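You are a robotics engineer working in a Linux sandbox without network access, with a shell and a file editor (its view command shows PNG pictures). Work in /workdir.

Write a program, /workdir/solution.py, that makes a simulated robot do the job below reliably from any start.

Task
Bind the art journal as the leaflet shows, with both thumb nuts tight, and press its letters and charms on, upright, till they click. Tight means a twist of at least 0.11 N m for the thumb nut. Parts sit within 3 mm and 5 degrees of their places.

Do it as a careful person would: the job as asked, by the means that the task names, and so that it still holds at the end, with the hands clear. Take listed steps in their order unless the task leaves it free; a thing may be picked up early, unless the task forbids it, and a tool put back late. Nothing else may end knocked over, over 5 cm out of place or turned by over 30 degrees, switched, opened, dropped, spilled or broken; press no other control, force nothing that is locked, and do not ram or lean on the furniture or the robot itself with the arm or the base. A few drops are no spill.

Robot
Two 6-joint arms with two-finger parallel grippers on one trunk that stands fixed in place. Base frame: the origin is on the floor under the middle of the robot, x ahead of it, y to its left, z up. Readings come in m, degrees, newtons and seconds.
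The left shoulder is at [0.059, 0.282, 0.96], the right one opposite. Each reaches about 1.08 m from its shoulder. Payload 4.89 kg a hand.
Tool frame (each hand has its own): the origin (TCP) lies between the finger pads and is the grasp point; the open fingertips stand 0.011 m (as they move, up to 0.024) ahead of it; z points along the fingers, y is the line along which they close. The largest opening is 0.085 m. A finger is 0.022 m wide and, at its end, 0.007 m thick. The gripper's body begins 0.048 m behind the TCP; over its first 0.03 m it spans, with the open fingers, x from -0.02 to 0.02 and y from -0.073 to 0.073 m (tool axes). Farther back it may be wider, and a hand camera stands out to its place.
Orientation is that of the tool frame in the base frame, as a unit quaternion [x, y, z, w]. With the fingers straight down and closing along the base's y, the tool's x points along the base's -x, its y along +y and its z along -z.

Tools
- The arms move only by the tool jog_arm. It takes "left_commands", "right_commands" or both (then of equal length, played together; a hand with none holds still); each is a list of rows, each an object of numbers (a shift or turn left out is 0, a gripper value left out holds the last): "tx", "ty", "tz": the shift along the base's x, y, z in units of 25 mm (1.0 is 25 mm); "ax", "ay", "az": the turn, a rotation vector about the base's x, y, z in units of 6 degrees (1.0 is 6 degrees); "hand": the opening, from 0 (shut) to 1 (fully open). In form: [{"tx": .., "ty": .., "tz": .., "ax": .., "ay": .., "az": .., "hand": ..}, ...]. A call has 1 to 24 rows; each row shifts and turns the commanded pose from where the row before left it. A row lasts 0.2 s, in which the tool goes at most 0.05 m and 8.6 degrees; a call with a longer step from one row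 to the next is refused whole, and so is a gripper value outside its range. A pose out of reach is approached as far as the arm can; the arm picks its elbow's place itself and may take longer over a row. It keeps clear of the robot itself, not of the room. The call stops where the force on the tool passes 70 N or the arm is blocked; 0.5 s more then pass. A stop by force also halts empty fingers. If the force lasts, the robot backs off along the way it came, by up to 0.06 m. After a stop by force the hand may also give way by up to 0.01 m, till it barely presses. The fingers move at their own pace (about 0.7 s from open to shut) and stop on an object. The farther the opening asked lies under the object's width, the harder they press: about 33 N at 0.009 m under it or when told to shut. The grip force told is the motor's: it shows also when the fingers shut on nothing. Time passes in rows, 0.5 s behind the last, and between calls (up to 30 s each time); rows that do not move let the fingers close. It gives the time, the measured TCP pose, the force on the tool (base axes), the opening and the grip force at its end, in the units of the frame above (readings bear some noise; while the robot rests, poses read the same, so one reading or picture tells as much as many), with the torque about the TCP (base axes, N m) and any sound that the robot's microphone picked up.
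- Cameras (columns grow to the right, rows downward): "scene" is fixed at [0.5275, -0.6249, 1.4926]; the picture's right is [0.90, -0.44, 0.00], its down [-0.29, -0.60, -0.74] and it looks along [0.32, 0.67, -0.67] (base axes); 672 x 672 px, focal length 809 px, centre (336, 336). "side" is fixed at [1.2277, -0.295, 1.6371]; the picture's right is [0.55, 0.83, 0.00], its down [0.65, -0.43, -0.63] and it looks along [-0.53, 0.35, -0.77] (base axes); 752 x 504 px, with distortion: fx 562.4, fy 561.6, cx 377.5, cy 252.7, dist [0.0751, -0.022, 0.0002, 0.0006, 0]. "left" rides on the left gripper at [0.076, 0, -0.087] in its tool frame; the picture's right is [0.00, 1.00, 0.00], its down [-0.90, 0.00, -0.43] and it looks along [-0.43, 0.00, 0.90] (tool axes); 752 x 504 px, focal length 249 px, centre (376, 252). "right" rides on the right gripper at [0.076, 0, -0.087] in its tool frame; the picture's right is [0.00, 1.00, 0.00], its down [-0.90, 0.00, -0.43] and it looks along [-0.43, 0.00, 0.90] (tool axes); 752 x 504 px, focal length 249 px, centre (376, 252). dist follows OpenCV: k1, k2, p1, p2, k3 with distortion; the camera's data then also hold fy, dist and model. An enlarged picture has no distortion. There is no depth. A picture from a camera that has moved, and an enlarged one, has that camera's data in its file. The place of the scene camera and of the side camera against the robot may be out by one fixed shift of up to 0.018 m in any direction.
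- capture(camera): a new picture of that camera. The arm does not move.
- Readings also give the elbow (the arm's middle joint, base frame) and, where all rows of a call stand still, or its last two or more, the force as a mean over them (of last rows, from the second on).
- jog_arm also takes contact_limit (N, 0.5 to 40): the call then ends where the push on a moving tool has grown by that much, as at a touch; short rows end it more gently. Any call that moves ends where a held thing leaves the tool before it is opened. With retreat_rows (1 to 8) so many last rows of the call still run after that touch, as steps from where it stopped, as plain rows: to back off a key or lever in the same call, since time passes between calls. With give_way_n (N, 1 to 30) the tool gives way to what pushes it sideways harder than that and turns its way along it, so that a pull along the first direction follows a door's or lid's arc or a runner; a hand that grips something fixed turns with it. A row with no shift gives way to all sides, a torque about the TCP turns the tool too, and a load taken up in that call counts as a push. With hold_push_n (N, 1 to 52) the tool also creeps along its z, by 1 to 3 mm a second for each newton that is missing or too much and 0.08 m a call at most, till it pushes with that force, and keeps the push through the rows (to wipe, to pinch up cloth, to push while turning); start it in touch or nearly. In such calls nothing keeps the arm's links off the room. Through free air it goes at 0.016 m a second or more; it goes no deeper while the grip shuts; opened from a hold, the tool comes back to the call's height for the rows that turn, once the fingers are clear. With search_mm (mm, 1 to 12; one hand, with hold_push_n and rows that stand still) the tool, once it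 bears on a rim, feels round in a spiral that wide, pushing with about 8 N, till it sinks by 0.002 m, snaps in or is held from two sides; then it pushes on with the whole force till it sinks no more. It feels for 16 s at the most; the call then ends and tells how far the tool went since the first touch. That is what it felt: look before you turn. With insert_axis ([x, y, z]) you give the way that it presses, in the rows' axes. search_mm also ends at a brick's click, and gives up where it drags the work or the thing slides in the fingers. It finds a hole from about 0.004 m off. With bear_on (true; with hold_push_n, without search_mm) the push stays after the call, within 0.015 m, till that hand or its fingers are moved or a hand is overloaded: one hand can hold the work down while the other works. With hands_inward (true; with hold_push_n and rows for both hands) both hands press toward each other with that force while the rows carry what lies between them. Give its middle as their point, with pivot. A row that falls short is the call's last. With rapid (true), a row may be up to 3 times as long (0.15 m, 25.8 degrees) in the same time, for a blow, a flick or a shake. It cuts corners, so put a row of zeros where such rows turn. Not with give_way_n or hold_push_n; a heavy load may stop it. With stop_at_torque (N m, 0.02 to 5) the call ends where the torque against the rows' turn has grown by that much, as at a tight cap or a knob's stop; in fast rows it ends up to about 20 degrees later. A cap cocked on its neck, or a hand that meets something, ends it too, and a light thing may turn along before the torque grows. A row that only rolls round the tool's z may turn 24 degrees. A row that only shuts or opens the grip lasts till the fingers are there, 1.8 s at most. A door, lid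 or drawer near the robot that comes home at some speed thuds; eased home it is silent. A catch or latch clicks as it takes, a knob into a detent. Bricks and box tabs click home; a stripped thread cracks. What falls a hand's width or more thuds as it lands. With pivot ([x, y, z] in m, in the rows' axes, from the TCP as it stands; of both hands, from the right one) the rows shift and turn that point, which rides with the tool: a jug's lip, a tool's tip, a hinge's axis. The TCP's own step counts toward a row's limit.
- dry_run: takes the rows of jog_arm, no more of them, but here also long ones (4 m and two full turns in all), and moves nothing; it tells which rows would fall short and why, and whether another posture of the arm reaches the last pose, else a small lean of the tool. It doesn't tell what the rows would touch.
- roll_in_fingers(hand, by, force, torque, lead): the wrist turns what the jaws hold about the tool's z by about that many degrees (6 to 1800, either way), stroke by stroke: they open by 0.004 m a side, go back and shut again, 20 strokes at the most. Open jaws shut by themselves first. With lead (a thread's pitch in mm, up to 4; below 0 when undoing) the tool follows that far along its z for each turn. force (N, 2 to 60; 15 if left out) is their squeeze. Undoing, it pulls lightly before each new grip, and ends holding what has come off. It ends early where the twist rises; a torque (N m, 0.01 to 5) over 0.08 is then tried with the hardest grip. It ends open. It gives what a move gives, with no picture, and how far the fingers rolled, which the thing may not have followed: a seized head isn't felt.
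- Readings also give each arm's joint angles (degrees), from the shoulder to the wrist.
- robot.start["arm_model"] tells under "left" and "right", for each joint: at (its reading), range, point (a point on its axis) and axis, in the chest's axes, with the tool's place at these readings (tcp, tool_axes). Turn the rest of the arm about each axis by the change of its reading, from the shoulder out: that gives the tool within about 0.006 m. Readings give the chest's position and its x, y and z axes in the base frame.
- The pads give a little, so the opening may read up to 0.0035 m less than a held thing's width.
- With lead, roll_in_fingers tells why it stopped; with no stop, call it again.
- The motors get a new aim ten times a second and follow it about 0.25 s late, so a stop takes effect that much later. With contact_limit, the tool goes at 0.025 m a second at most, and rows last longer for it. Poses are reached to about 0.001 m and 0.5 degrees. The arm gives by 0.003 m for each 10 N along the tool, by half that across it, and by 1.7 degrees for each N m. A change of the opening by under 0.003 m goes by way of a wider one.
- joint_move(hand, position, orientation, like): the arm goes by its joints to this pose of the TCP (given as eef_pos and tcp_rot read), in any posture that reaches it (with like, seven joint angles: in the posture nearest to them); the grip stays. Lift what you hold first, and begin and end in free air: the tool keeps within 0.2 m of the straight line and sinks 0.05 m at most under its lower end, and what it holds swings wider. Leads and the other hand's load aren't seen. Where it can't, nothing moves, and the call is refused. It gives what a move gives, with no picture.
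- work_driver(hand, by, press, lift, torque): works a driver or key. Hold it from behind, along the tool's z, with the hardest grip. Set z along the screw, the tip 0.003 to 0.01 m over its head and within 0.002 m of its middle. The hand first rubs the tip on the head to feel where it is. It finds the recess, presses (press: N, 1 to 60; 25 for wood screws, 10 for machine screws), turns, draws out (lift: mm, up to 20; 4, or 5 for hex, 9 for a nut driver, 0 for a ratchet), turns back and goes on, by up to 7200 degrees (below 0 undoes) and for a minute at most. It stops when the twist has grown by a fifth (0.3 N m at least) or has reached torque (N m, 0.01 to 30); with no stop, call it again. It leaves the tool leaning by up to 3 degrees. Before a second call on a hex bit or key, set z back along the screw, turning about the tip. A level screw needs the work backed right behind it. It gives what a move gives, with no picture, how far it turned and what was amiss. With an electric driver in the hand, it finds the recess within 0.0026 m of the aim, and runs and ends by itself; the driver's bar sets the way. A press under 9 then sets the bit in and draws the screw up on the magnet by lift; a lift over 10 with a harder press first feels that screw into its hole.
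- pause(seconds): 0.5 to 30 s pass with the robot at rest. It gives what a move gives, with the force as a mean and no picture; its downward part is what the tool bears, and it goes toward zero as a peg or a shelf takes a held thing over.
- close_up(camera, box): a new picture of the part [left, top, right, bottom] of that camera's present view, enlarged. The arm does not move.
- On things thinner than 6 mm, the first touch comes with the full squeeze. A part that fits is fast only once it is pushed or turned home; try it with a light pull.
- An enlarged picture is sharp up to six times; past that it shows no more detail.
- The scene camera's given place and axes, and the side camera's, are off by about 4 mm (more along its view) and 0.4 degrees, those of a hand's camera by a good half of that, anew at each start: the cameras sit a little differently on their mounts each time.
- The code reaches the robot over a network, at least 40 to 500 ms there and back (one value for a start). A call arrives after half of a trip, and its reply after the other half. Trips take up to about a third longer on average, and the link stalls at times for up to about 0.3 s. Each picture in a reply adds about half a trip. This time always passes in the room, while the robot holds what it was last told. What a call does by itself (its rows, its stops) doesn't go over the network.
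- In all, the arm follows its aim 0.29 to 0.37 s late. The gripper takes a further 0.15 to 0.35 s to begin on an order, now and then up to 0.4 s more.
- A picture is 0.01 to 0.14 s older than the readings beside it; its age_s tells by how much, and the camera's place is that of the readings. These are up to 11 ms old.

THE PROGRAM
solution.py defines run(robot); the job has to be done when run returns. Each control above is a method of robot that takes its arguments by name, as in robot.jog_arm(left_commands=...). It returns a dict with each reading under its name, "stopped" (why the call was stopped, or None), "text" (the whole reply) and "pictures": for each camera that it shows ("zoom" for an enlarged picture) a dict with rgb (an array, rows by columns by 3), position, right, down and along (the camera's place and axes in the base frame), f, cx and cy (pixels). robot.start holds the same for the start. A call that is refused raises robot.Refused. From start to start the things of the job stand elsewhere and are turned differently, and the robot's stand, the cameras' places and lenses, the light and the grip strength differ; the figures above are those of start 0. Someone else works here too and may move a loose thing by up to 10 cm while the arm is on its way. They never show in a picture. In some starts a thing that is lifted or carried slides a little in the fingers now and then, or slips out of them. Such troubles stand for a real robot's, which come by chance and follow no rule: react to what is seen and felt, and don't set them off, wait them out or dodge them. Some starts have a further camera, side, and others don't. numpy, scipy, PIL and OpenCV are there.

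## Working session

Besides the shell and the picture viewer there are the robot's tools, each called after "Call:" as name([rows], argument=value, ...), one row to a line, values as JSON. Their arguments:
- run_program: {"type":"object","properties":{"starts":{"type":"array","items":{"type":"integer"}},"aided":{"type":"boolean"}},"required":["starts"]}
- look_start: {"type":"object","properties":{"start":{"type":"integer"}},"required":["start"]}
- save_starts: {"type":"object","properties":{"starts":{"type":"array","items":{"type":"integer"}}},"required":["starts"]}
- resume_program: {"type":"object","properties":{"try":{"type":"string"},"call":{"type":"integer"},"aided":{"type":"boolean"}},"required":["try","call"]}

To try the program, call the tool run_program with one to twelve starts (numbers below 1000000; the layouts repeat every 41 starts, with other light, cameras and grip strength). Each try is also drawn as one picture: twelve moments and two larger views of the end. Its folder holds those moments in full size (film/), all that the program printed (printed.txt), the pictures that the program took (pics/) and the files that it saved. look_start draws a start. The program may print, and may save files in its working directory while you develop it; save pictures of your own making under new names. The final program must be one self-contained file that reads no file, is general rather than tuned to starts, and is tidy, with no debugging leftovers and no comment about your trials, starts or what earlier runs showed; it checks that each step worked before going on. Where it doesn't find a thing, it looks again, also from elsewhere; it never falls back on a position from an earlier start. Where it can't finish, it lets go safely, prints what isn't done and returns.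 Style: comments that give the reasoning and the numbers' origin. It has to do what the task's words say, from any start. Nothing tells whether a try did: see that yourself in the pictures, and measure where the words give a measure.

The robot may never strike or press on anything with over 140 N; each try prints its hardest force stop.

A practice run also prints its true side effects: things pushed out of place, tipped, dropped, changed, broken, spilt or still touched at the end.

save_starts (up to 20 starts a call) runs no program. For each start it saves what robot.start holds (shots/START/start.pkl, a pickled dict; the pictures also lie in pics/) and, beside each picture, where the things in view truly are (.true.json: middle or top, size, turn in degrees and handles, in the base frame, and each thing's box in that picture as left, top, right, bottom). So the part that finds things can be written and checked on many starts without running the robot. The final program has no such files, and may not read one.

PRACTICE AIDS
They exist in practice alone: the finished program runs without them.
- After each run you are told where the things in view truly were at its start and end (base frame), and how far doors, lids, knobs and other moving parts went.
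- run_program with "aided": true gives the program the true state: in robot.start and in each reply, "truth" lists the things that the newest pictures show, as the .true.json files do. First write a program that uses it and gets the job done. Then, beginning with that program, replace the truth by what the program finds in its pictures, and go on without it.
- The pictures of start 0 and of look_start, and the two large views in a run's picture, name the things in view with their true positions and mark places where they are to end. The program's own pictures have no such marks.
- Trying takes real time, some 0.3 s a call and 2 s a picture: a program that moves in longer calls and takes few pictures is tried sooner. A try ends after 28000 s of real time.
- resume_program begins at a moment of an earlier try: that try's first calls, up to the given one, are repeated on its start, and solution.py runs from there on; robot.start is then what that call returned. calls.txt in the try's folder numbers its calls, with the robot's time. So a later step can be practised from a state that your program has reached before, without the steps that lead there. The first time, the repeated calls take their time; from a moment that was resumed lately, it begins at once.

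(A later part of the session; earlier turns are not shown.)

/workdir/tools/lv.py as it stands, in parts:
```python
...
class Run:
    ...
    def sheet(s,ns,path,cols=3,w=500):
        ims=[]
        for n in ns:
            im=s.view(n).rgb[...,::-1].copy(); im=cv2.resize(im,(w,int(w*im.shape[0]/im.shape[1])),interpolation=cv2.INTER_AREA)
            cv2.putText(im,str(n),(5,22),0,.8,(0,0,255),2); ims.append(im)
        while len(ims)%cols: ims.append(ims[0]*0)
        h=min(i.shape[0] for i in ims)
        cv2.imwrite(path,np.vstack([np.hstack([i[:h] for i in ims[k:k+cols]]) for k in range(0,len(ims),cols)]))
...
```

```bash
cd /workdir; cat src/60_grasping.py | sed -n 1,219p; sed -n 1,130p src/40_bench.py; cat tools/spy.py exp/spy.py 2>/dev/null
```

```text
# ======================================================================
# Choosing a grasp
# ======================================================================

PAD_HALF_WIDTH = 11 * MM
APPROACH = 0.045        # the straight way in to a grasp, along the fingers


class Grasp:
    """How an arm can take a part: the tool's pose, the opening on the way in
    and once shut, and the load as it will sit in the fingers. A direct grasp
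    also serves to fit the part."""

    def __init__(self, arm, part, tool, opening, width, load, direct, cost):
        self.arm, self.part, self.tool, self.opening, self.width = arm, part, tool, opening, width
        self.load, self.direct, self.cost = load, direct, cost


def closing_lines(part):
    """The directions in which two sides of the part lie opposite."""
    axes = part.pose.R
    if not part.kind.round:
        return list(axes.T[int(part.kind.long):])
    tilted = part.pose.tilt > 12
    level = unit(np.cross(axes[:, 2], EZ if tilted else EX))
    return [turn(axes[:, 2], degrees) @ level for degrees in range(0, 180, 30 if tilted else 15)] + [axes[:, 2]]


def hand_turnings(part, roomy):
    """Tool axes for gripping the part, each with the line that it closes on.
    The jaws follow a sloping line wholly, in part or not at all; to get at a
    part they may also slope by themselves, or take it across its corners."""
    for line in closing_lines(part):
        slope = math.degrees(math.asin(np.clip(line[2], -1, 1)))
        if abs(slope) > 60:
            continue
        ways = [(0, 0)] + [(share * slope, 0) for share in (0.5, 1) if 3 < abs(share * slope) < 40]
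        if not part.kind.round and abs(slope) < 12:
            ways += [(more, 0) for more in (6, -6, 12, -12)] + [(0, 45)] * (not part.kind.long and not roomy)
        for (kept, across), sign in itertools.product(ways, (1, -1)):
            level = turn(EZ, across) @ unit(line * (1, 1, 0))
            y = sign * (level * math.cos(math.radians(kept)) + EZ * math.sin(math.radians(kept)))
            for lean in (0, 5, -5, 10, -10, 15, -15, 22, -22, 30, -30, 40, -40):
                if abs(lean) <= 15 or not roomy:
                    z = turn(y, lean) @ unit(y * y[2] - EZ)
                    yield np.c_[np.cross(y, z), y, z], sign * line


def between_pads(points):
    return points[np.abs(points[:, 0]) <= PAD_HALF_WIDTH]


def as_gripped(part, tool, line):
    """The part, with its pose in the tool frame, once the jaws have shut on
    it. They centre it, and square it up unless it lies far askew."""
    pose = tool.inverse() @ part.pose
    if angle_between(line, tool.R[:, 1]) < 16:
        pose = Pose(pose.p, least_turn(line @ tool.R, EY) @ pose.R)
    across = between_pads(pose(part.kind.skin))[:, 1]
    return part.at(pose.shifted(-EY * (across.max() + across.min()) / 2))


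def set_down_tilt(load, most_lean=40):
    """How far from level the load will be at best when it is set down."""
    lean = angle_between(load.pose.R[:, 2], -EZ)
    return max(0, (min(lean, 180 - lean) if load.kind.plain else lean) - most_lean)


def room_in_seat(bench, load, width, seat):
    """How well (m) the jaws, shut on the load, clear what is on the journal."""
    return clearance(hand_spheres(round(width / MM)), [seat @ load.pose.inverse()], bench.on_top)[0]


def serves(arm, bench, load, width, seats):
    """The seat, of those given, in which the arm can best put the load."""
    tools = [(seat @ load.pose.inverse(), seat) for seat in seats]
    opened = hand_spheres(min(85, round(width / MM) + 5))
    for tool, seat in sorted(tools, key=lambda pair: abs(lean_and_yaw(pair[0].R)[1])):
        if (min(arm.slack(tool), arm.slack(tool.shifted(0.04 * EZ))) > 4 * MM
                and room_in_seat(bench, load, width, seat) > 1.8 * MM
                and clearance(opened, [tool], bench.ground() + bench.fixtures())[0] > 0.7 * MM):
            return seat
    return None


def mistrust(bench, tool):
    """The cost of a grasp for being like one that has failed, or like such a
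    one with the hand turned half round."""
    likenesses = [tool.R[:, 1] @ failed.R[:, 1] for failed in bench.failed_grasps
                  if np.linalg.norm(tool.p - failed.p) < 8 * MM]
    return sum(50 if likeness > 0 else 25 for likeness in likenesses if abs(likeness) > 0.95)


def blocked(spheres, tool, solids):
    centres = tool(spheres[:, :3])
    return any((solid.distance(centres) - spheres[:, 3]).min() < 0.2 * MM for solid in solids)


def sink_jaws(part, axes, aside, gap, solids, headroom):
    """How deep the jaws can go round the part. Gives the tool's pose, the
    width gripped and the share of the part's sides that the pads reach, or None.
    The fingertips keep the headroom, if any, over the part's underside."""
    skin = between_pads((part.pose(part.kind.skin) - part.pose.p) @ axes - aside * EX)
    if not len(skin):
        return None
    low, high = skin[:, 1].min(), skin[:, 1].max()
    sides = [skin[np.abs(skin[:, 1] - edge) < 1.2 * MM, 2] for edge in (low, high)]
    middle = part.pose.p + axes @ [aside, (low + high) / 2, 0]
    deepest = max(side.max() for side in sides) + MM
    if headroom is not None:
        up = part.pose.R[:, 2] @ axes
        corner = (middle - part.pose.p) @ part.pose.R[:, 2] - PAD_HALF_WIDTH * abs(up[0])
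        deepest = min(deepest, (corner + part.kind.size[2] / 2 - headroom) / max(-up[2], 0.1))
    depths = np.arange(deepest, max(side.min() for side in sides) + MM, -0.5 * MM)[:30]
    bites = np.min([np.clip((depths[:, None] - side) / (1.5 * MM), 0, 1).mean(1) for side in sides], axis=0)
    width, opening = high - low, high - low + 2 * gap
    tools = [Pose(middle + axes[:, 2] * (depth - fingertip(width)), axes) for depth in depths[bites > 0.3]]
    spheres = hand_spheres(round(opening / MM))
    if not tools or blocked(spheres, tools[-1], solids):
        return None
    free = clearance(np.vstack([spheres, hand_spheres(round(width / MM))]), tools, solids) > 0.2 * MM
    tool = tools[free.argmax()]
    way_in = [tool.shifted(-back * axes[:, 2]) for back in np.linspace(3 * MM, APPROACH, 10)]
    if not free.any() or clearance(spheres, way_in, solids).min() < 0.2 * MM:
        return None
    return tool, width, bites[free.argmax()]


def best_grasp(crew, bench, part, seats=(), without=(), roomy=False):
    """The grasp that costs least in awkwardness, or None. With seats for the
    part, direct grasps come first. Roomy asks for an easy grasp only."""
    kind = part.kind
    solids = sorted((solid for solid in bench.solids(part, *without) if solid.distance(part.pose.p) < 0.25),
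                    key=lambda solid: solid.distance(part.pose.p))
    if kind in SHEETS:
        return sheet_grasp(crew, bench, part, solids)
    options = []
    for axes, line in hand_turnings(part, roomy):
        load = as_gripped(part, Pose(part.pose.p, axes), line)
        skew, lean_on_part = angle_between(line, axes[:, 1]), angle_between(load.pose.R[:, 2], -EZ)
        cost = 0.1 * abs(lean_and_yaw(axes)[1]) + 0.5 * angle_between(axes[:, 2], -EZ) + 0.8 * skew
        asides = (0, 18, -18, 36, -36, 60, -60) if kind.long else (0, 3, -3, 6, -6)
        rough = Pose(part.pose.p - 0.02 * axes[:, 2], axes)
        arms = [arm for arm in (crew.left, crew.right) if arm.slack(rough) > -0.05 * kind.long]
        for arm, aside, gap in itertools.product(arms, asides, (5,) if roomy else (5, 2.5)):
            more = cost + 8 * (arm is crew.right) + abs(aside) * (0.4 if kind.long else 2) + 4 * (5 - gap)
            if seats and skew < 13 and lean_on_part < 33 and abs(aside) < 20:
                options.append((more + 0.6 * lean_on_part, True, arm, axes, line, aside * MM, gap * MM))
            options.append((more + 70 + set_down_tilt(load), False, arm, axes, line, aside * MM, gap * MM))
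    best = None
    for cost, direct, arm, axes, line, aside, gap in sorted(options, key=lambda option: option[0]):
        if best and cost >= best.cost:
            break
        rough = Pose(part.pose.p + axes @ [aside, 0, -0.02], axes)
        if min(arm.slack(rough.shifted(shift)) for shift in (0, 0.04 * EZ, -APPROACH * axes[:, 2])) < 5 * MM:
            continue
        # Strips are let go above their seat; the rest are held till they sit.
        sunk = sink_jaws(part, axes, aside, gap, solids, 2 * MM if direct and not kind.long else None)
        if sunk is None:
            continue
        tool, width, bite = sunk
        load = as_gripped(part, tool, line)
        cost += 60 * max(0, 0.7 - bite) + mistrust(bench, tool)
        if direct and (not best or cost < best.cost):
            seat = serves(arm, bench, load, width, seats)
            if seat is None:
                continue
            cost += 5 * max(0, 4 - room_in_seat(bench, load, width, seat) / MM)
        if not best or cost < best.cost:
            best = Grasp(arm, part, tool, width + 2 * gap, width, load, direct, cost)
            if roomy:
                break
    return best


def sheet_holds(kind):
    """Ways to hold a sheet, the best first: the tool's pose on it, the width
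    gripped and the opening on the way in."""
    # By the near edge, a page together with its picture panel. The slant lets
    # the hand's body clear the table's edge while the sheet stands in the rack.
    panel = 0 if kind is COVER else 4 * MM
    width = kind.size[2] + panel
    for slant, y, opening in itertools.product((74, 90, 60, 105), (-24, 0, -34, 18), (22, 14)):
        axes = turn(EX, 90) @ hand_axes(0, slant)
        tip = np.array([kind.overlap - kind.size[0] / 2, y * MM, panel / 2])
        yield Pose(tip - axes[:, 2] * fingertip(width), axes), width, opening * MM
    # From above, by the panel or by the stud in the cover's middle.
    relief = kind.relief[-1]
    width = 2 * relief.half[1]
    for lean, yaw, x in itertools.product((0, 10, 20, 30), (0, 180), (0, -35)):
        if kind is not COVER or (lean < 20 and x == 0):
            axes = turn(EY, -lean) @ hand_axes(yaw)
            tip = relief.pose([x * MM, 0, 0.6 * MM - relief.half[2] + PAD_HALF_WIDTH * math.sin(math.radians(lean))])
            yield Pose(tip - axes[:, 2] * fingertip(width), axes), width, min(width + 12 * MM, FULL_OPENING)


def sheet_grasp(crew, bench, sheet, solids):
    """The best hold on a sheet that is within reach here and over the posts."""
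    grasps = []
    for rank, (hold, width, opening) in enumerate(sheet_holds(sheet.kind)):
        tool, load = sheet.pose @ hold, sheet.at(hold.inverse())
        way_in = [tool.shifted(-back * tool.R[:, 2]) for back in np.linspace(0, APPROACH, 10)]
        if clearance(hand_spheres(round(opening / MM)), way_in, solids).min() < 0.5 * MM:
            continue
        for arm in (crew.right, crew.left):
            if (min(map(arm.slack, way_in + [tool.shifted(0.06 * EZ)])) > 5 * MM
                    and serves(arm, bench, load, width, [bench.level(0, 0, POST_TIP)])):
                cost = rank + 10 * (arm is crew.left) + mistrust(bench, tool)
                grasps.append(Grasp(arm, sheet, tool, opening, width, load, True, cost))
        if grasps and min(grasp.cost for grasp in grasps) <= rank:
            break
    return min(grasps, key=lambda grasp: grasp.cost, default=None)


def lying_on(bench, part):
    """The loose parts that would be lifted with this one."""
    lifts = [Pose(EZ * height * MM) for height in (3, 5, 8, 12, 16, 20)]
    return [other for other in bench.loose if other is not part and other.pose.p[2] > part.pose.p[2] - 8 * MM
            and clearance(part.spheres(), lifts, other.boxes()).min() < -1.2 * MM]
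# ======================================================================
# The bench: the mat with its jig, rack and rails, and the leaflet
# ======================================================================
# All sizes are in mm, measured in calibrated pictures. The bench frame has
# its origin on the mat under the journal's middle; x points to the journal's
# head and y to its spine.

PAGE_SIZE = np.array([150, 108])
POSTS = np.array([(-40, 44), (40, 44)])
POST_TIP = 83.5
BACK_COVER_TOP = 34.0
TABLE_TOP = -9.0
TABLE_FRONT = -126.0
MAT_SIZE = np.array([208, 820])
SLOTS = -159.0 - 45 * np.arange(6)
LEAFLET_FOOT, LEAFLET_LEAN = 114.5, 16.0

JIG_EDGES = Edges().prism(rectangle(*PAGE_SIZE), 30, BACK_COVER_TOP, 4, creases=False)
JIG_EDGES.prism(rectangle(160, 118), 0, 30, 6, creases=False)
for post in POSTS:
    JIG_EDGES.prism(ellipse(5, 5, 16) + post, 38, 72, 1.5, creases=False)


class Bench:
    """Where the bench stands, and the solids that stand on it now."""

    def __init__(self, frame):
        self.frame = frame
        self.stack_top = BACK_COVER_TOP     # the face of the last sheet bound
        self.on_top = []                    # boxes of what lies on that face
        self.loose = []                     # parts in known places, yet to be fitted
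        self.fitted = []
        self.failed_grasps = []             # tool poses
        self.doubted = []                   # places where a hand did not see its part
        self.rack_unseen = True

    def at(self, x, y, z):
        return self.frame(np.array([x, y, z]) * MM)

    def place_of(self, point):
        return self.frame.local(point) / MM

    def box(self, x, y, z, name):
        """A box from its three ranges."""
        ranges = np.array([x, y, z], float) * MM
        return Box(self.frame @ Pose(ranges.mean(1)), ranges[:, 1] - ranges[:, 0], name)

    def ground(self):
        return [self.box((TABLE_FRONT, 600), (-450, 1000), (-45, TABLE_TOP), "table"),
                self.box(*np.outer(MAT_SIZE / 2, (-1, 1)), (-20, 0), "mat")]

    def jig(self):
        # The journal has some play in the jig, and so have the sheets on the posts.
        return [self.box((-80, 80), (-59, 59), (0, 30), "jig"),
                self.box((-77.5, 77.5), (-56, 56), (30, self.stack_top), "stack")] + [
            self.box((x - 2.5, x + 2.5), (y - 2.5, y + 2.5), (30, POST_TIP), "post") for x, y in POSTS] + self.on_top

    def fixtures(self):
        lean = turn(EY, LEAFLET_LEAN)
        leaflet = self.frame @ Pose(np.array([LEAFLET_FOOT, -35, TABLE_TOP]) * MM, lean) @ Pose([0.03, 0, 0.145])
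        solids = [Box(leaflet, [0.06, 0.425, 0.30], "leaflet")]
        solids += [self.box((-100, 100), (y - 4, y + 4), (0, 8), "rail") for y in (265, 385)]
        solids += [self.box((x - 4, x + 4), (92, 120), (0, 8), "rest") for x in (-60, 60)]
        solids += [self.box((-62, 62), (y - 7, y + 9), (0, 24), "slot") for y in SLOTS]
        if self.rack_unseen:
            solids += [self.box((-75, 75), (y - 3, y + 6), (0, 108), "sheet") for y in SLOTS]
        return solids + self.jig()

    def solids(self, *without):
        return self.ground() + self.fixtures() + [box for part in self.loose if part not in without for box in part.boxes()]

    def lying(self, kind):
        return [part for part in self.loose if part.kind is kind]

    def missing(self, kind):
        """How many parts of the kind are in no known place."""
        return kind.count - sum(part.kind is kind for part in self.loose + self.fitted)

    def level(self, x, y, z, yaw=0):
        """A level pose at this place."""
        return Pose(self.at(x, y, z), self.frame.R @ turn(EZ, yaw))

    def spots(self):
        """Points at which a part's middle may be: just over some surface."""
        ranges = np.arange(TABLE_FRONT, 220, 5), np.arange(-450, 600, 5), np.arange(-6, 96, 6)
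        spots = self.frame(np.stack(np.meshgrid(*ranges), -1).reshape(-1, 3) * MM)
        gaps = {solid: solid.distance(spots) for solid in self.ground() + self.fixtures()}
        bearing = [gaps[solid] for solid in gaps if solid.name in ("table", "mat", "stack")]
        return spots[(np.min(list(gaps.values()), axis=0) > MM) & (np.min(bearing, axis=0) < 22 * MM)]


def spot_jig(view):
    """Finds the black back cover in its light wooden frame. Gives the bench
    frame, to within a centimetre or two, or None."""
    pixel = 2.5
    # Patches (x, y, length, width) that must be dark, and that must be light.
    dark = [(x, y, 40, 30) for x in (-48, 0, 48) for y in (-32, 0)] + [(0, 32, 130, 30)]
    light = [(x, y, 5, 50) for x in (-78, 78) for y in (-25, 25)]
    light += [(x, y, 70, 5) for x in (-35, 35) for y in (-57, 57)]
    shown = np.stack(np.meshgrid(*(np.arange(0, n, 4) for n in view.rgb.shape[1::-1])), axis=-1)
    fingers = np.isfinite(hands_met_at(view, view.rays(shown))).astype(np.uint8)
    fingers = cv2.dilate(cv2.resize(fingers, view.rgb.shape[1::-1]), np.ones((25, 25)))
    best = (0.15, None)
    for height, yaw in itertools.product(np.arange(0.72, view.pose.p[2] - 0.22, 0.02), range(-24, 25, 6)):
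        plane = Pose([view.pose.p[0] + 0.3, view.pose.p[1], height], turn(EZ, yaw))
        image, points = plan_view(view, plane, (-0.3, 0.35), (-0.4, 0.4), pixel * MM)
        pixels = view.project(points)
        level = np.log(image[..., 0].astype(np.float32) + 20)
        level[~view.holds(pixels) | (sample(fingers, pixels) > 0)] = np.log(np.median(view.rgb) + 20)

        def means(image, patches):
            blurred = {size: cv2.blur(image, (round(size[1] / pixel), round(size[0] / pixel)))
                       for size in {patch[2:] for patch in patches}}
            return [np.roll(blurred[patch[2:]], (-round(patch[0] / pixel), -round(patch[1] / pixel)), (0, 1))
                    for patch in patches]

        match = np.min(means(cv2.dilate(level, None), light), axis=0) - np.max(means(level, dark), axis=0)
        spot = np.unravel_index(np.argmax(match), match.shape)
        if match[spot] > best[0]:
            best = match[spot], Pose(points[spot] - EZ * BACK_COVER_TOP * MM, plane.R)
    return best[1]


def fit_jig(frame, views):
    """The bench frame, from the jig's outline and its posts."""
    leeway = (30, 30, 30, 0.01, 0.01, 10)
    frame = fit_edges(JIG_EDGES, frame, views, (16, 12, 8, 6, 4, 3), leeway).pose
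    # The block hides its own far edges; it is taken smaller to spare the near ones.
    core = Bench(frame).box((-77, 77), (-56, 56), (0, 27), "jig")
    return fit_edges(JIG_EDGES, frame, views, (2, 1.5, 1, 0.7, 0.7), leeway, [core])
"""dev wrapper: logs what the program does; saves views"""
import sol, dbg, time, pickle, traceback, cv2, numpy as np
from sol import *
from dbg import log
S=dict(crew=None,bench=None,views=[],truth=[],depth=0,t0=time.time())
def now(): return S['crew'].readings['time_s'] if S['crew'] else 0
def L(*a): log(f'{now():7.1f}'+' '*S['depth'],*a)
def place(p): return S['bench'].place_of(p).round(1) if S['bench'] else (np.array(p)*1000).round(1)
def terr(p):
    T=[t for t in S['truth'] if t['name'][:5]==p.kind.name[:5] or (p.kind in SHEETS and t['name'][:4]==p.kind.name[:4])]
    if not T: return ''
    t=min(T,key=lambda t:np.linalg.norm(p.pose.p-t['centre'])); d=(p.pose.p-t['centre'])*1000
    return f" | err{d.round(1)} ty{t.get('yaw',0)+90:.0f} tt{t.get('tilt',0)}"
def pd(p): return f"{p.kind.name} {place(p.pose.p)} y{p.pose.yaw:.1f} t{p.pose.tilt:.1f} s{p.support:.2f} m{p.merit:.2f}"+terr(p)
def gd(g):
    if g is None: return 'NONE'
    l,y=lean_and_yaw(g.tool.R)
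    return f"{g.arm.name[0]} {'D' if g.direct else 'restage'} c{g.cost:.0f} yaw{y:.0f} lean{np.degrees(np.linalg.norm(l)):.0f} o{g.opening*1000:.0f} in{(g.load.pose.p*1000).round(1)}"
def st(arm): return f"{arm.name[0]} p{place(arm.pose.p)} F{arm.reading('contact_force')} T{arm.reading('wrist_torque')} w{arm.opening*1000:.1f}/{arm.reading('gripper_force')}"
def wrap(name,before=None,after=None,owner=sol,nest=False):
    f=getattr(owner,name)
    def g(*a,**k):
        if before: before(*a,**k)
        S['depth']+=nest
        try: r=f(*a,**k)
        finally: S['depth']-=nest
        if after: after(r,*a,**k)
        return r
    setattr(owner,name,g)
def snap():
    b=S['bench']
    return None if b is None else dict(frame=b.frame,stack_top=b.stack_top,on_top=list(b.on_top),rack_unseen=b.rack_unseen,
        loose=[(p.kind.name,p.pose,p.support,p.merit) for p in b.loose],fitted=[(p.kind.name,p.pose) for p in b.fitted],
        loads={a.name:(a.load.kind.name,a.load.pose) for a in (S['crew'].left,S['crew'].right) if a.load},
        mounts={a.name:a.mount for a in (S['crew'].left,S['crew'].right)},failed=list(b.failed_grasps))
def on_look(v,arm,*a):
    S['truth']=S.get('last',{}).get('truth',[]) or []
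    v.n=len(S['views']); S['views'].append((v,now(),snap(),S['truth']))
def dump():
    out=[]
    for v,t,sn,tr in S['views']:
        if not hasattr(v,'jpg'): v.jpg=cv2.imencode('.jpg',v.rgb,[1,96,cv2.IMWRITE_JPEG_SAMPLING_FACTOR,cv2.IMWRITE_JPEG_SAMPLING_FACTOR_444])[1]
        out.append(dict(jpg=v.jpg,f=v.f,centre=v.centre,pose=v.pose,tool=v.tool,hands=v.hands,who=v.arm.name,t=t,snap=sn,truth=tr))
    pickle.dump(dict(views=out,end=snap()),open('V.pkl','wb'))
def install(robot):
    cu=robot.close_up
    def close_up(**k):
        S['last']=cu(**k); return S['last']
    class P:
        def __getattr__(s,n): return close_up if n=='close_up' else getattr(robot,n)
    wrap('__init__',after=lambda r,c,*a:S.update(crew=c),owner=Crew)
    def noted(r,c,reply):
        if reply.get('heard'): L('HEARD',reply['heard'])
        s=reply.get('stopped')
        if s and 'changed by as much' not in s: L('STOP',s[s.find(':')+1:].split(';')[0][:150])
    wrap('note',after=noted,owner=Crew)
    wrap('look',after=on_look,owner=Arm)
    wrap('find_bench',after=lambda r,c:S.update(bench=r[0]))
    wrap('survey',after=lambda b,c:L('bench',(b.frame.p*1000).round(1),round(b.frame.yaw,2),[p.kind.name[:3] for p in b.loose[:6]],[round(p.support,2) for p in b.loose[:6]]))
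    def stock0(b,vs): S['before']={id(p):p for p in b.loose}; S['old']=[(p.kind,p.pose.p) for p in b.loose]; S['truth']=[t for v in vs for t in S['views'][v.n][3]]
    def stock1(r,b,vs):
        L('stock views',[v.n for v in vs],'missing',[k.name for k in SMALL_KINDS+SHEETS if b.missing(k)])
        for p in b.loose:
            if p.kind in SMALL_KINDS and not any(k is p.kind and np.linalg.norm(q-p.pose.p)<.001 for k,q in S['old']): L('   ',pd(p))
    wrap('take_stock',stock0,stock1)
    wrap('persist',before=lambda c,b,step,*d:S.update(step=step.__name__) or L('=====',step.__name__,[getattr(x,'name',None) or (x if np.ndim(x) or isinstance(x,int) else '') for x in d],f'real {time.time()-S["t0"]:.0f}'),after=lambda *a:dump())
    wrap('__init__',after=lambda r,m,text,p:L('MISHAP',text,place(p),'view',len(S['views'])-1,st(S['crew'].left),st(S['crew'].right)),owner=Mishap)
    wrap('pick_up',lambda b,g:L('pick',pd(g.part),'->',gd(g)),lambda r,b,g:L('picked',st(g.arm)),nest=True)
    wrap('confirm',after=lambda r,arm,b,p:L('confirm',len(S['views'])-1,pd(r)))
    wrap('set_down',lambda arm,b:L('set_down',arm.load.kind.name),lambda r,arm,b:L('set at',place(r),st(arm),'lean',round(angle_between(arm.pose.R[:,2],-EZ))),nest=True)
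    wrap('slide',lambda c,b,p:L('slide',pd(p)),lambda r,c,b,p:L('slid to',None if r is None else place(r)),nest=True)
    wrap('free_up',lambda c,b,p:L('free_up',pd(p)),nest=True)
    def ml0(arm,b,vs): S['was']=arm.load.pose
    def ml1(r,arm,b,vs):
        d=(arm.load.pose.p-S['was'].p)*1000; w=np.degrees(rotvec(arm.load.pose.R@S['was'].R.T))
        L('load',[v.n for v in vs],f'moved {r*1000:.1f}',d.round(1),w.round(1),pd(sol.held(arm)))
    wrap('measure_load',ml0,ml1)
    wrap('align',after=lambda r,arm,pose,about,w:L('aligned',place(sol.held(arm).pose(about)),'want',place(pose(about)),f'yaw {wrapped(sol.held(arm).pose.yaw-pose.yaw):.1f} tilt {sol.held(arm).pose.tilt:.1f}'))
    def moved(r,arm,*poses,**k):
        if k.get('limit') and not r: L('touch',st(arm),'short',((poses[-1].p-arm.pose.p)*1000).round(1))
    wrap('move',after=moved,owner=Arm)
    def jogged(r,arm,rows,**k):
        if 'hold_push_n' in k: L('push',len(rows),r,st(arm),f'yaw {arm.unwound(arm.pose)[1]:.0f}')
    wrap('jog',after=jogged,owner=Arm)
    wrap('thread_on',after=lambda r,arm,*a,**k:L('threaded',place(sol.held(arm).pose.p)),nest=True)
    wrap('feel_on',after=lambda r,arm,b,mouth,*a,**k:L('felt on',place(sol.held(arm).pose.p),'mouth',place(mouth.p)),nest=True)
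    wrap('lower',after=lambda r,arm,*a:L('lowered',place(sol.held(arm).pose.p)))
    wrap('pat',after=lambda r,*a:L(f'pat {r*1000:.1f}'))
    wrap('lay_aside',after=lambda r,arm,*a:L('laid aside',st(arm)))
    wrap('fell_into',after=lambda r,*a:r and L('FELL INTO'))
    wrap('__init__',after=lambda r,s,*a:L('strokes lean',s.lean,round(s.first),round(s.last)),owner=Strokes)
    wrap('resists',after=lambda r,s:L('resists',r,st(s.arm),f'yaw {s.yaw:.1f}'),owner=Strokes)
    wrap('measure_cover',after=lambda r,c,b:L('cover',pd(sol.fitted_cover(b))))
    wrap('search_sheet',after=lambda r,k,vs,b:L('search_sheet',k.name,[v.n for v in vs],[pd(p)+str(p.pose.R.round(2).tolist()) for p in r]))
    def measured(r,kind,pose,scans,*a,**k):
        if (kind in SHEETS and len(scans)==1 and not S['crew'].right.load) or S.get('step')=='inspect': L('sheet',scans[0].view.n,pd(r))
    wrap('measure',after=measured)
    return P()
def spied(robot,job=None):
    try: (job or sol.run)(install(robot))
    except BaseException:
        L(traceback.format_exc()); print(traceback.format_exc()[-300:])
    finally: dump(); L('END real',round(time.time()-S['t0']),'cpu',round(time.process_time()))
```

```bash
cd /workdir; for s in 25 36; do echo == $s; grep -n "Mishap\|MISHAP\|Trying\|does not\|not on" runs/022_start$s/log.txt | head; done; tail -50 runs/022_start25/log.txt | sed 's/ T\[[^]]*\]//g; s/ r p\[.*//' | cut -c1-170 | head -5
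```

```text
== 25
127:  506.4  MISHAP the front cover does not show in the fingers [ 0.6 -1.1 90.5] view 60 l p[ 26.6  66.3 236.8] F[0.7, 0.5, -0.5] T[0.0, -0.01, 0.01] w84.9/0.0 r p[-81.6 -31.7  90.6] F[0.3, -0.2, -0.3] T[-0.03, 0.06, 0.02] w3.9/28.6
== 36
26:  117.4 MISHAP the pink page is not on the posts [ 0.  0. 35.] view 23 l p[ 73.3  34.9 217.3] F[-0.7, 0.2, -0.3] T[-0.02, -0.01, 0.03] w85.2/0.1 r p[-114.4  -40.2   59.5] F[-0.1, 0.1, 0.4] T[-0.01, -0.02, -0.01] w15.3/0.2
  437.1 picked l p[108.2 431.5  40.9] F[0.5, 0.4, 0.2] w4.2/29.0
  437.1 set_down spacer strip
  447.0 set at [-20.  340.    2.2] l p[-40.9 382.6  55.9] F[-0.3, 0.4, 0.0] w14.0/0.0 lean 45
  454.7 stock views [54, 55, 56] missing ['thumb nut']
  454.7     letter D [-79.8 214.6   3.5] y-0.1 t0.0 s0.81 m0.63 | err[ 0.4 -0.3 -1.2] ty0 tt0
```

```bash
cd /workdir; F() { awk -v a=$2 -v b=$3 '$1>=a && $1<=b' runs/$1/log.txt | grep -v "aligned\|it sank" | sed 's/ T\[[^]]*\]//g; s/ r p\[.*//' | cut -c1-190; }; F 022_start25 480 600; echo; F 022_start36 80 180; python3 - <<'E'
import sys; sys.path.insert(0,'tools')
from lv import *
r=Run('022_start25'); r.sheet([60,61,62,63],'/tmp/a.png',2,600)
r=Run('022_start36'); r.sheet([22,23,24,25],'/tmp/b.png',2,600)
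E
```

```text
  483.4 pat -1.6
  483.4 ===== bind_sheet ['front cover'] real 939
  483.4 pick front cover [   0.3 -204.6   54.1] y-0.0 t90.0 s0.73 m0.53 | err[ 0.1 -1.5  0.3] ty180 tt90 -> r D c0 yaw0 lean74 o22 in[ 6.8  0.  87.6]
  490.4  confirm 59 front cover [   0.3 -204.6   54.1] y-0.0 t90.0 s0.73 m0.53 | err[ 0.1 -1.5  0.3] ty180 tt90
  498.7 picked
  506.4  MISHAP the front cover does not show in the fingers [ 0.6 -1.1 90.5] view 60 l p[ 26.6  66.3 236.8] F[0.7, 0.5, -0.5] w84.9/0.0
  511.1 touch
  514.1 laid aside
  525.9 search_sheet front cover [61, 62, 63] []
  525.9 stock views [61, 62, 63] missing ['thumb nut', 'front cover']
  547.7 search_sheet front cover [64, 65, 66, 67, 68, 69, 70, 71] []
  547.7 stock views [64, 65, 66, 67, 68, 69, 70, 71] missing ['thumb nut', 'front cover']
  547.7     letter D [-80.  215.1   5. ] y0.1 t0.0 s0.91 m0.55 | err[0.2 0.3 0.3] ty0 tt0
  563.1 search_sheet front cover [72, 73] []
  563.1 stock views [72, 73] missing ['front cover']
  563.1     thumb nut [-122.5 -103.5    7.8] y164.8 t88.7 s0.84 m0.40 | err[-2.6 -9.3  8. ] ty175 tt90
  563.1     thumb nut [-95.4 -14.9  14.7] y121.4 t0.0 s0.79 m0.45 | err[ -3.4 -11.7   8.9] ty118 tt0
  585.8 search_sheet front cover [74, 75, 76, 77, 78, 79, 80, 81] []
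  585.8 stock views [74, 75, 76, 77, 78, 79, 80, 81] missing ['thumb nut', 'front cover']
  585.8     letter A [ 41.4 504.3  -2.5] y-54.3 t0.0 s0.87 m0.52 | err[-0.2 -0.6  1.7] ty-55 tt0

   91.1  confirm 21 pink page [  -0.6 -250.1   53.7] y-0.1 t90.6 s0.42 m0.50 | err[-0.7 -3.3 -0.2] ty180 tt91
   99.3 picked
  107.5  load [22] moved 0.9 [-0.3 -0.4  0.7] [-0.  -0.  -0.1] pink page [ 1.3  0.  90.5] y-0.2 t0.4 s0.79 m0.35 | err[ 0.3 -0.1 -2.4] ty0 tt0
  111.1 threaded [ 0.6  0.4 80. ]
  113.0 lowered [ 0.3  0.4 53.3]
  117.4 sheet 23 pink page [-1.5 -0.2 34.4] y-1.0 t0.1 s0.81 m0.06 | err[ 0.6 -0.3 -2.5] ty-1 tt0
  117.4 MISHAP the pink page is not on the posts [ 0.  0. 35.] view 23 l p[ 73.3  34.9 217.3] F[-0.7, 0.2, -0.3] w85.2/0.1
  129.8 search_sheet pink page [24, 25, 26] []
  129.8 stock views [24, 25, 26] missing ['pink page']
  129.8     spacer strip [ 25.3 208.5  10.2] y90.8 t0.0 s0.83 m0.66 | err[ 0.5  0.4 -1.7] ty-89 tt0
  129.8     letter D [ 15.1 214.8   5.1] y1.4 t0.0 s0.82 m0.39 | err[ 130.3 -112.3    4.2] ty176 tt28
  129.8 pick books charm [-98.9  31.    5. ] y41.1 t0.0 s0.86 m0.47 -> l restage c104 yaw41 lean10 o31 in[-6.   0.  22.2]
  136.3  confirm 27 books charm [-98.8  31.1   5. ] y41.2 t0.0 s0.82 m0.52
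  139.8  touch l p[-106.5   24.2   26.1] F[0.5, 0.1, 0.4] w31.1/0.0 short [ 0.3  0.4 -0.3]
  143.5 picked l p[-106.6   24.2   51.2] F[0.8, 0.2, 0.2] w26.1/23.8
  143.5 set_down books charm
  151.9  touch l p[ -19.9 -100.4   26.2] F[-0.1, -0.6, 0.5] w26.1/23.8 short [-0.1  0.7 -3.1]
  155.0 set at [ -20. -110.    5.] l p[-20.1 -91.9  69.6] F[0.4, -0.2, 0.3] w36.2/0.2 lean 10
  163.3 search_sheet pink page [28, 29, 30] []
  163.3 stock views [28, 29, 30] missing ['pink page']
  163.3     books charm [ -19.7 -110.4    5. ] y-90.4 t0.0 s0.79 m0.43
```

View /tmp/a.png

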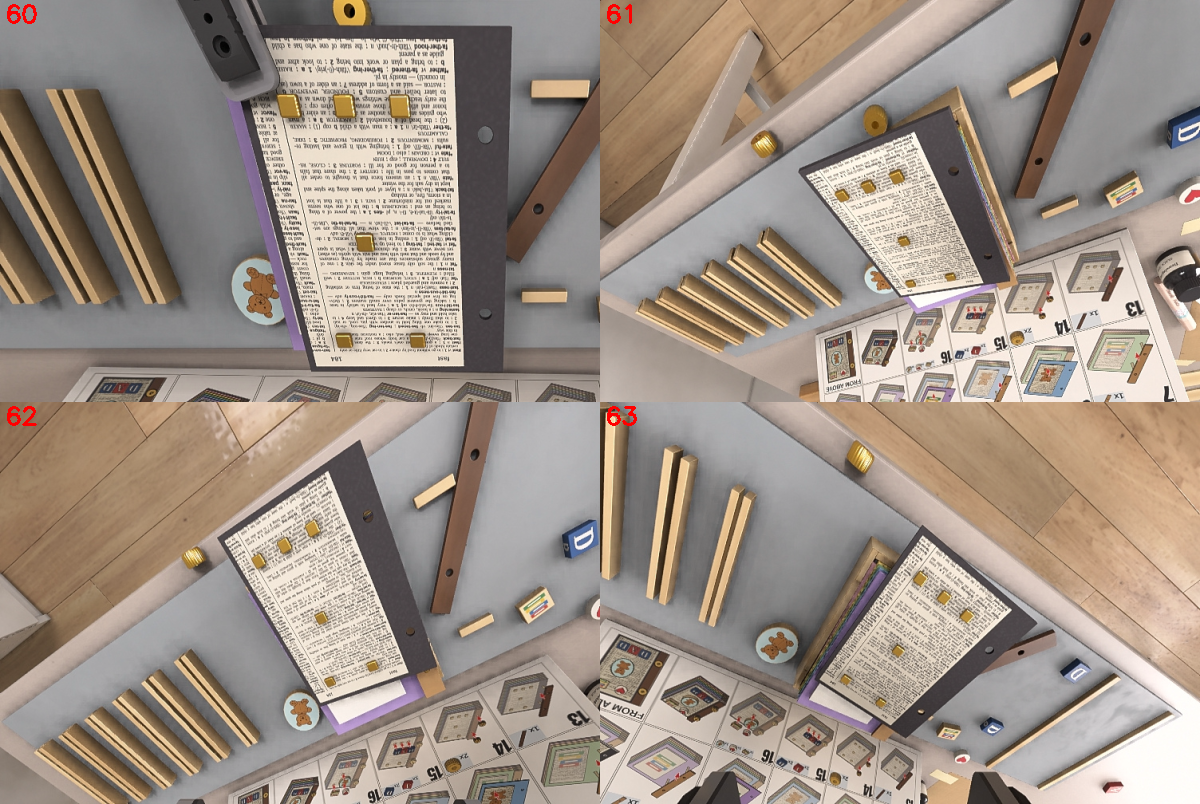

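View /tmp/b.png

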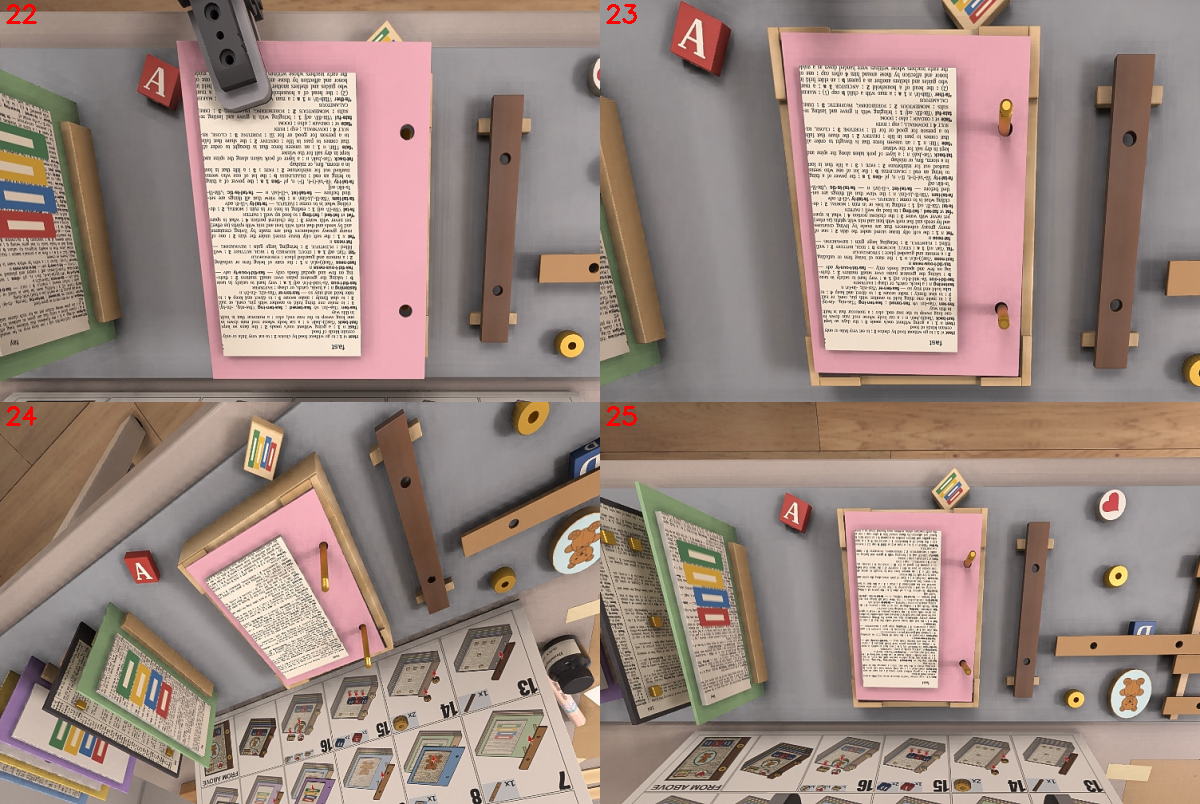

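```bash
cd /workdir; for d in runs/018* runs/021* runs/022_start{24,25,29,36}; do echo $d picks $(grep -c " picked" $d/log.txt) sheets $(grep -c " pick .*\(page\|cover\)" $d/log.txt) slips: $(grep "MISHAP.*slipped" $d/log.txt | sed 's/.*MISHAP the//; s/slipped.*//' | tr '\n' ,) slid: $(grep " load \[" $d/log.txt | sed 's/.*moved //' | awk '$1>3{printf "%s ",$1}'); done; for s in 129 130 131 136; do echo == $s; grep "INJECT\|drop at\|MISHAP\|search_sheet\|laid\|=====.*bind\| pick .*page" runs/022_start$s/log.txt | sed 's/ l p\[.*//' | cut -c1-190 | head -24; done
```

```text
runs/018_start19 picks 4 sheets 0 slips: slid:
runs/018_start4 picks 9 sheets 0 slips: slid: 3.6
runs/018_start7 picks 15 sheets 0 slips: slid: 6.5 4.7 3.1
runs/018_start8 picks 17 sheets 0 slips: spacer strip , slid: 3.2 3.7 3.1 4.6 5.1
runs/021_start12 picks 19 sheets 6 slips: thumb nut , slid: 3.4 3.2 5.9
runs/021_start19 picks 26 sheets 7 slips: green page , thumb nut , slid: 7.7 5.7 3.9 4.7
runs/021_start3 picks 19 sheets 6 slips: spacer strip , thumb nut , slid: 7.5 3.9 3.9
runs/021_start4 picks 23 sheets 6 slips: slid: 5.0 4.5 7.6 3.5
runs/022_start24 picks 25 sheets 6 slips: spacer strip , slid: 6.1 12.5
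runs/022_start25 picks 12 sheets 6 slips: slid: 4.6 18.9 6.2
runs/022_start29 picks 22 sheets 6 slips: slid: 3.4 3.4 3.7 4.0
runs/022_start36 picks 2 sheets 1 slips: slid:
== 129
   85.2 ===== bind_sheet ['pink page'] real 175
   85.2 pick pink page [  -0.1 -250.4   54.5] y0.3 t91.1 s0.40 m0.50 | err[ 0.  -3.5  0.3] ty180 tt91 -> r D c0 yaw1 lean74 o22 in[ 9.8 -2.  77.1]
  117.3  INJECT pink page 0.75 10 14
  121.5  drop at [-29.2 -42.8 147.1] [[1.0, 0.04, -0.01], [-0.03, 0.96, 0.29], [0.02, -0.29, 0.96]]
  180.8 ===== bind_sheet ['yellow page'] real 341
  180.8 pick yellow page [   0.2 -339.7   53.2] y1.0 t90.1 s0.49 m0.46 | err[ 0.4 -2.8 -1.1] ty180 tt91 -> r D c0 yaw0 lean73 o22 in[ 9.8 -2.  77.1]
  197.1  INJECT yellow page 0.95 18 19
  203.9  drop at [-36.8   0.  103.1] [[1.0, 0.0, -0.0], [-0.0, 1.0, -0.0], [0.0, 0.0, 1.0]]
  215.2  MISHAP the yellow page does not show in the fingers [-2.1 -0.6 92.2] view 28
  227.8 laid aside r p[-146.1  -62.4   49.5] F[-0.3, -0.9, -0.4] T[-0.02, 0.0, 0.02] w26.7/0.1
  241.4 search_sheet yellow page [29, 30, 31] []
  267.2 search_sheet yellow page [32, 33, 34, 35, 36, 37, 38, 39] []
  282.1 search_sheet yellow page [40, 41] []
  309.8 search_sheet yellow page [42, 43, 44, 45, 46, 47, 48, 49] []
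  324.6 search_sheet yellow page [50, 51] ['yellow page [ 135.9 -331.6  103.4] y9.8 t177.9 s0.50 m0.20 | err[ 582.  -250.6  889.2] ty18 tt180[[0.01, 1.0, 0.03], [1.0, -0.0, -0.02], [-0.02, 0
  351.1  search_sheet yellow page [52, 53, 54] []
  379.9 search_sheet yellow page [55, 56, 57, 58, 59, 60, 61, 62] []
  394.9 search_sheet yellow page [63, 64] []
  422.5 search_sheet yellow page [65, 66, 67, 68, 69, 70, 71, 72] []
  437.4 search_sheet yellow page [73, 74] []
  465.4 search_sheet yellow page [75, 76, 77, 78, 79, 80, 81, 82] []
  480.5 search_sheet yellow page [83, 84] []
  508.9 search_sheet yellow page [85, 86, 87, 88, 89, 90, 91, 92] []
  523.8 search_sheet yellow page [93, 94] []
== 130
   77.8 ===== bind_sheet ['pink page'] real 164
   77.8 pick pink page [  -0.6 -249.7   54.5] y-0.2 t90.4 s0.42 m0.50 | err[-1.1 -2.8  0.4] ty180 tt91 -> r D c0 yaw1 lean75 o22 in[ 9.8 -2.  77.1]
  108.8  INJECT pink page 0.95 12 13
  112.8  drop at [  0.7  -0.2 114.2] [[1.0, 0.0, -0.0], [-0.0, 1.0, 0.0], [0.0, -0.0, 1.0]]
  171.3 ===== bind_sheet ['yellow page'] real 347
  171.3 pick yellow page [   0.1 -339.6   53.9] y0.1 t89.8 s0.39 m0.40 | err[-0.6 -2.7 -0.1] ty180 tt92 -> r D c0 yaw-0 lean74 o22 in[ 9.8 -2.  77.1]
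  187.2  INJECT yellow page 0.45 6 14
  190.5  drop at [ -28.  -182.9  164.8] [[1.0, 0.06, 0.01], [-0.05, 0.65, 0.75], [0.04, -0.75, 0.66]]
  196.6  MISHAP the yellow page slipped out of the fingers [-0.4 -0.4 90.1] view 27
  210.5 search_sheet yellow page [28, 29, 30] []
  234.2 search_sheet yellow page [31, 32, 33, 34, 35, 36, 37, 38] []
  248.0 search_sheet yellow page [39, 40] []
  273.9 search_sheet yellow page [41, 42, 43, 44, 45, 46, 47, 48] []
  288.2 search_sheet yellow page [49, 50] []
  314.2 search_sheet yellow page [51, 52, 53, 54, 55, 56, 57, 58] []
  328.8 search_sheet yellow page [59, 60] []
  354.9 search_sheet yellow page [61, 62, 63, 64, 65, 66, 67, 68] []
  368.4 search_sheet yellow page [69, 70] []
== 131
   67.8 ===== bind_sheet ['pink page'] real 155
   67.8 pick pink page [  -0.5 -249.9   53.8] y1.2 t90.4 s0.42 m0.48 | err[-0.1 -2.9 -0.5] ty180 tt91 -> r D c0 yaw1 lean73 o22 in[ 9.8 -2.  77.1]
   97.6  INJECT pink page 0.45 6 13
  100.3  drop at [   1.8 -110.9  160.5] [[1.0, 0.06, -0.0], [-0.04, 0.75, 0.66], [0.04, -0.66, 0.75]]
  105.7  MISHAP the pink page slipped out of the fingers [ 0.5  0.1 91.9] view 22
  118.1 search_sheet pink page [23, 24, 25] []
  157.9 search_sheet pink page [27, 28, 29] []
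  169.6  MISHAP the fingers do not get round the books charm [-22.4 -77.1  19.1] view 30
  178.3 search_sheet pink page [31, 32, 33] []
  192.5  MISHAP the fingers do not get round the books charm [-20.2 -75.5  19.3] view 34
  201.5 search_sheet pink page [35, 36, 37] []
  212.4  MISHAP the fingers do not get round the books charm [-20.4 -76.2  18.6] view 38
  221.2 search_sheet pink page [39, 40, 41] []
  239.4  MISHAP the fingers do not get round the books charm [-19.3 -75.5  19.1] view 42
  253.9 search_sheet pink page [43, 44, 45] []
  271.6  MISHAP the fingers do not get round the books charm [-19.4 -75.6  18.8] view 46
  286.1 search_sheet pink page [47, 48, 49] []
  303.4  MISHAP the fingers do not get round the books charm [-19.6 -75.6  18.5] view 50
  317.9 search_sheet pink page [51, 52, 53] []
  331.8  MISHAP the fingers do not get round the books charm [-19.5 -75.5  18.9] view 54
== 136
   62.7 ===== bind_sheet ['pink page'] real 160
   62.7 pick pink page [  -0.6 -249.9   54.6] y-0.1 t90.7 s0.46 m0.51 | err[-0.6 -3.1  0.5] ty180 tt91 -> r D c0 yaw1 lean75 o22 in[ 9.8 -2.  77.1]
   93.3  INJECT pink page 0.95 12 13
   97.0  drop at [ -0.7   0.6 113.8] [[1.0, 0.0, 0.0], [-0.0, 1.0, -0.0], [-0.0, 0.0, 1.0]]
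  106.0  MISHAP the pink page does not show in the fingers [-1.8  0.3 91.8] view 23
  115.9 laid aside r p[-146.1  -60.1   47. ] F[0.9, -0.3, 0.0] T[-0.01, 0.01, 0.02] w18.0/0.0
  127.0 search_sheet pink page [24, 25, 26] ['pink page [-59.6 -37.1  38.4] y13.2 t1.8 s0.77 m0.55 | err[ 0.4 -0.3 -1.8] ty13 tt2[[0.97, -0.23, 0.03], [0.23, 0.97, 0.0], [-0.03, 0.01, 1.0]]'
  127.0 pick pink page [-59.6 -37.1  38.4] y13.2 t1.8 s0.77 m0.55 | err[ 0.4 -0.3 -1.8] ty13 tt2 -> r D c14 yaw-77 lean88 o22 in[-18.   -2.   72.3]
  202.9  MISHAP the pink page does not go onto the posts [-0.   0.  84.5] view 32
  211.4 laid aside r p[-149.2   -0.5   53.5] F[0.3, 0.5, -0.8] T[0.04, 0.02, 0.04] w18.8/0.0
  222.8 search_sheet pink page [33, 34, 35] []
  241.7 search_sheet pink page [36, 37, 38, 39, 40, 41, 42, 43] []
  254.2 search_sheet pink page [44, 45] []
  273.7 search_sheet pink page [46, 47, 48, 49, 50, 51, 52, 53] []
  286.2 search_sheet pink page [54, 55] []
  305.9 search_sheet pink page [56, 57, 58, 59, 60, 61, 62, 63] []
  318.2 search_sheet pink page [64, 65] []
  338.2 search_sheet pink page [66, 67, 68, 69, 70, 71, 72, 73] []
  350.6 search_sheet pink page [74, 75] []
```

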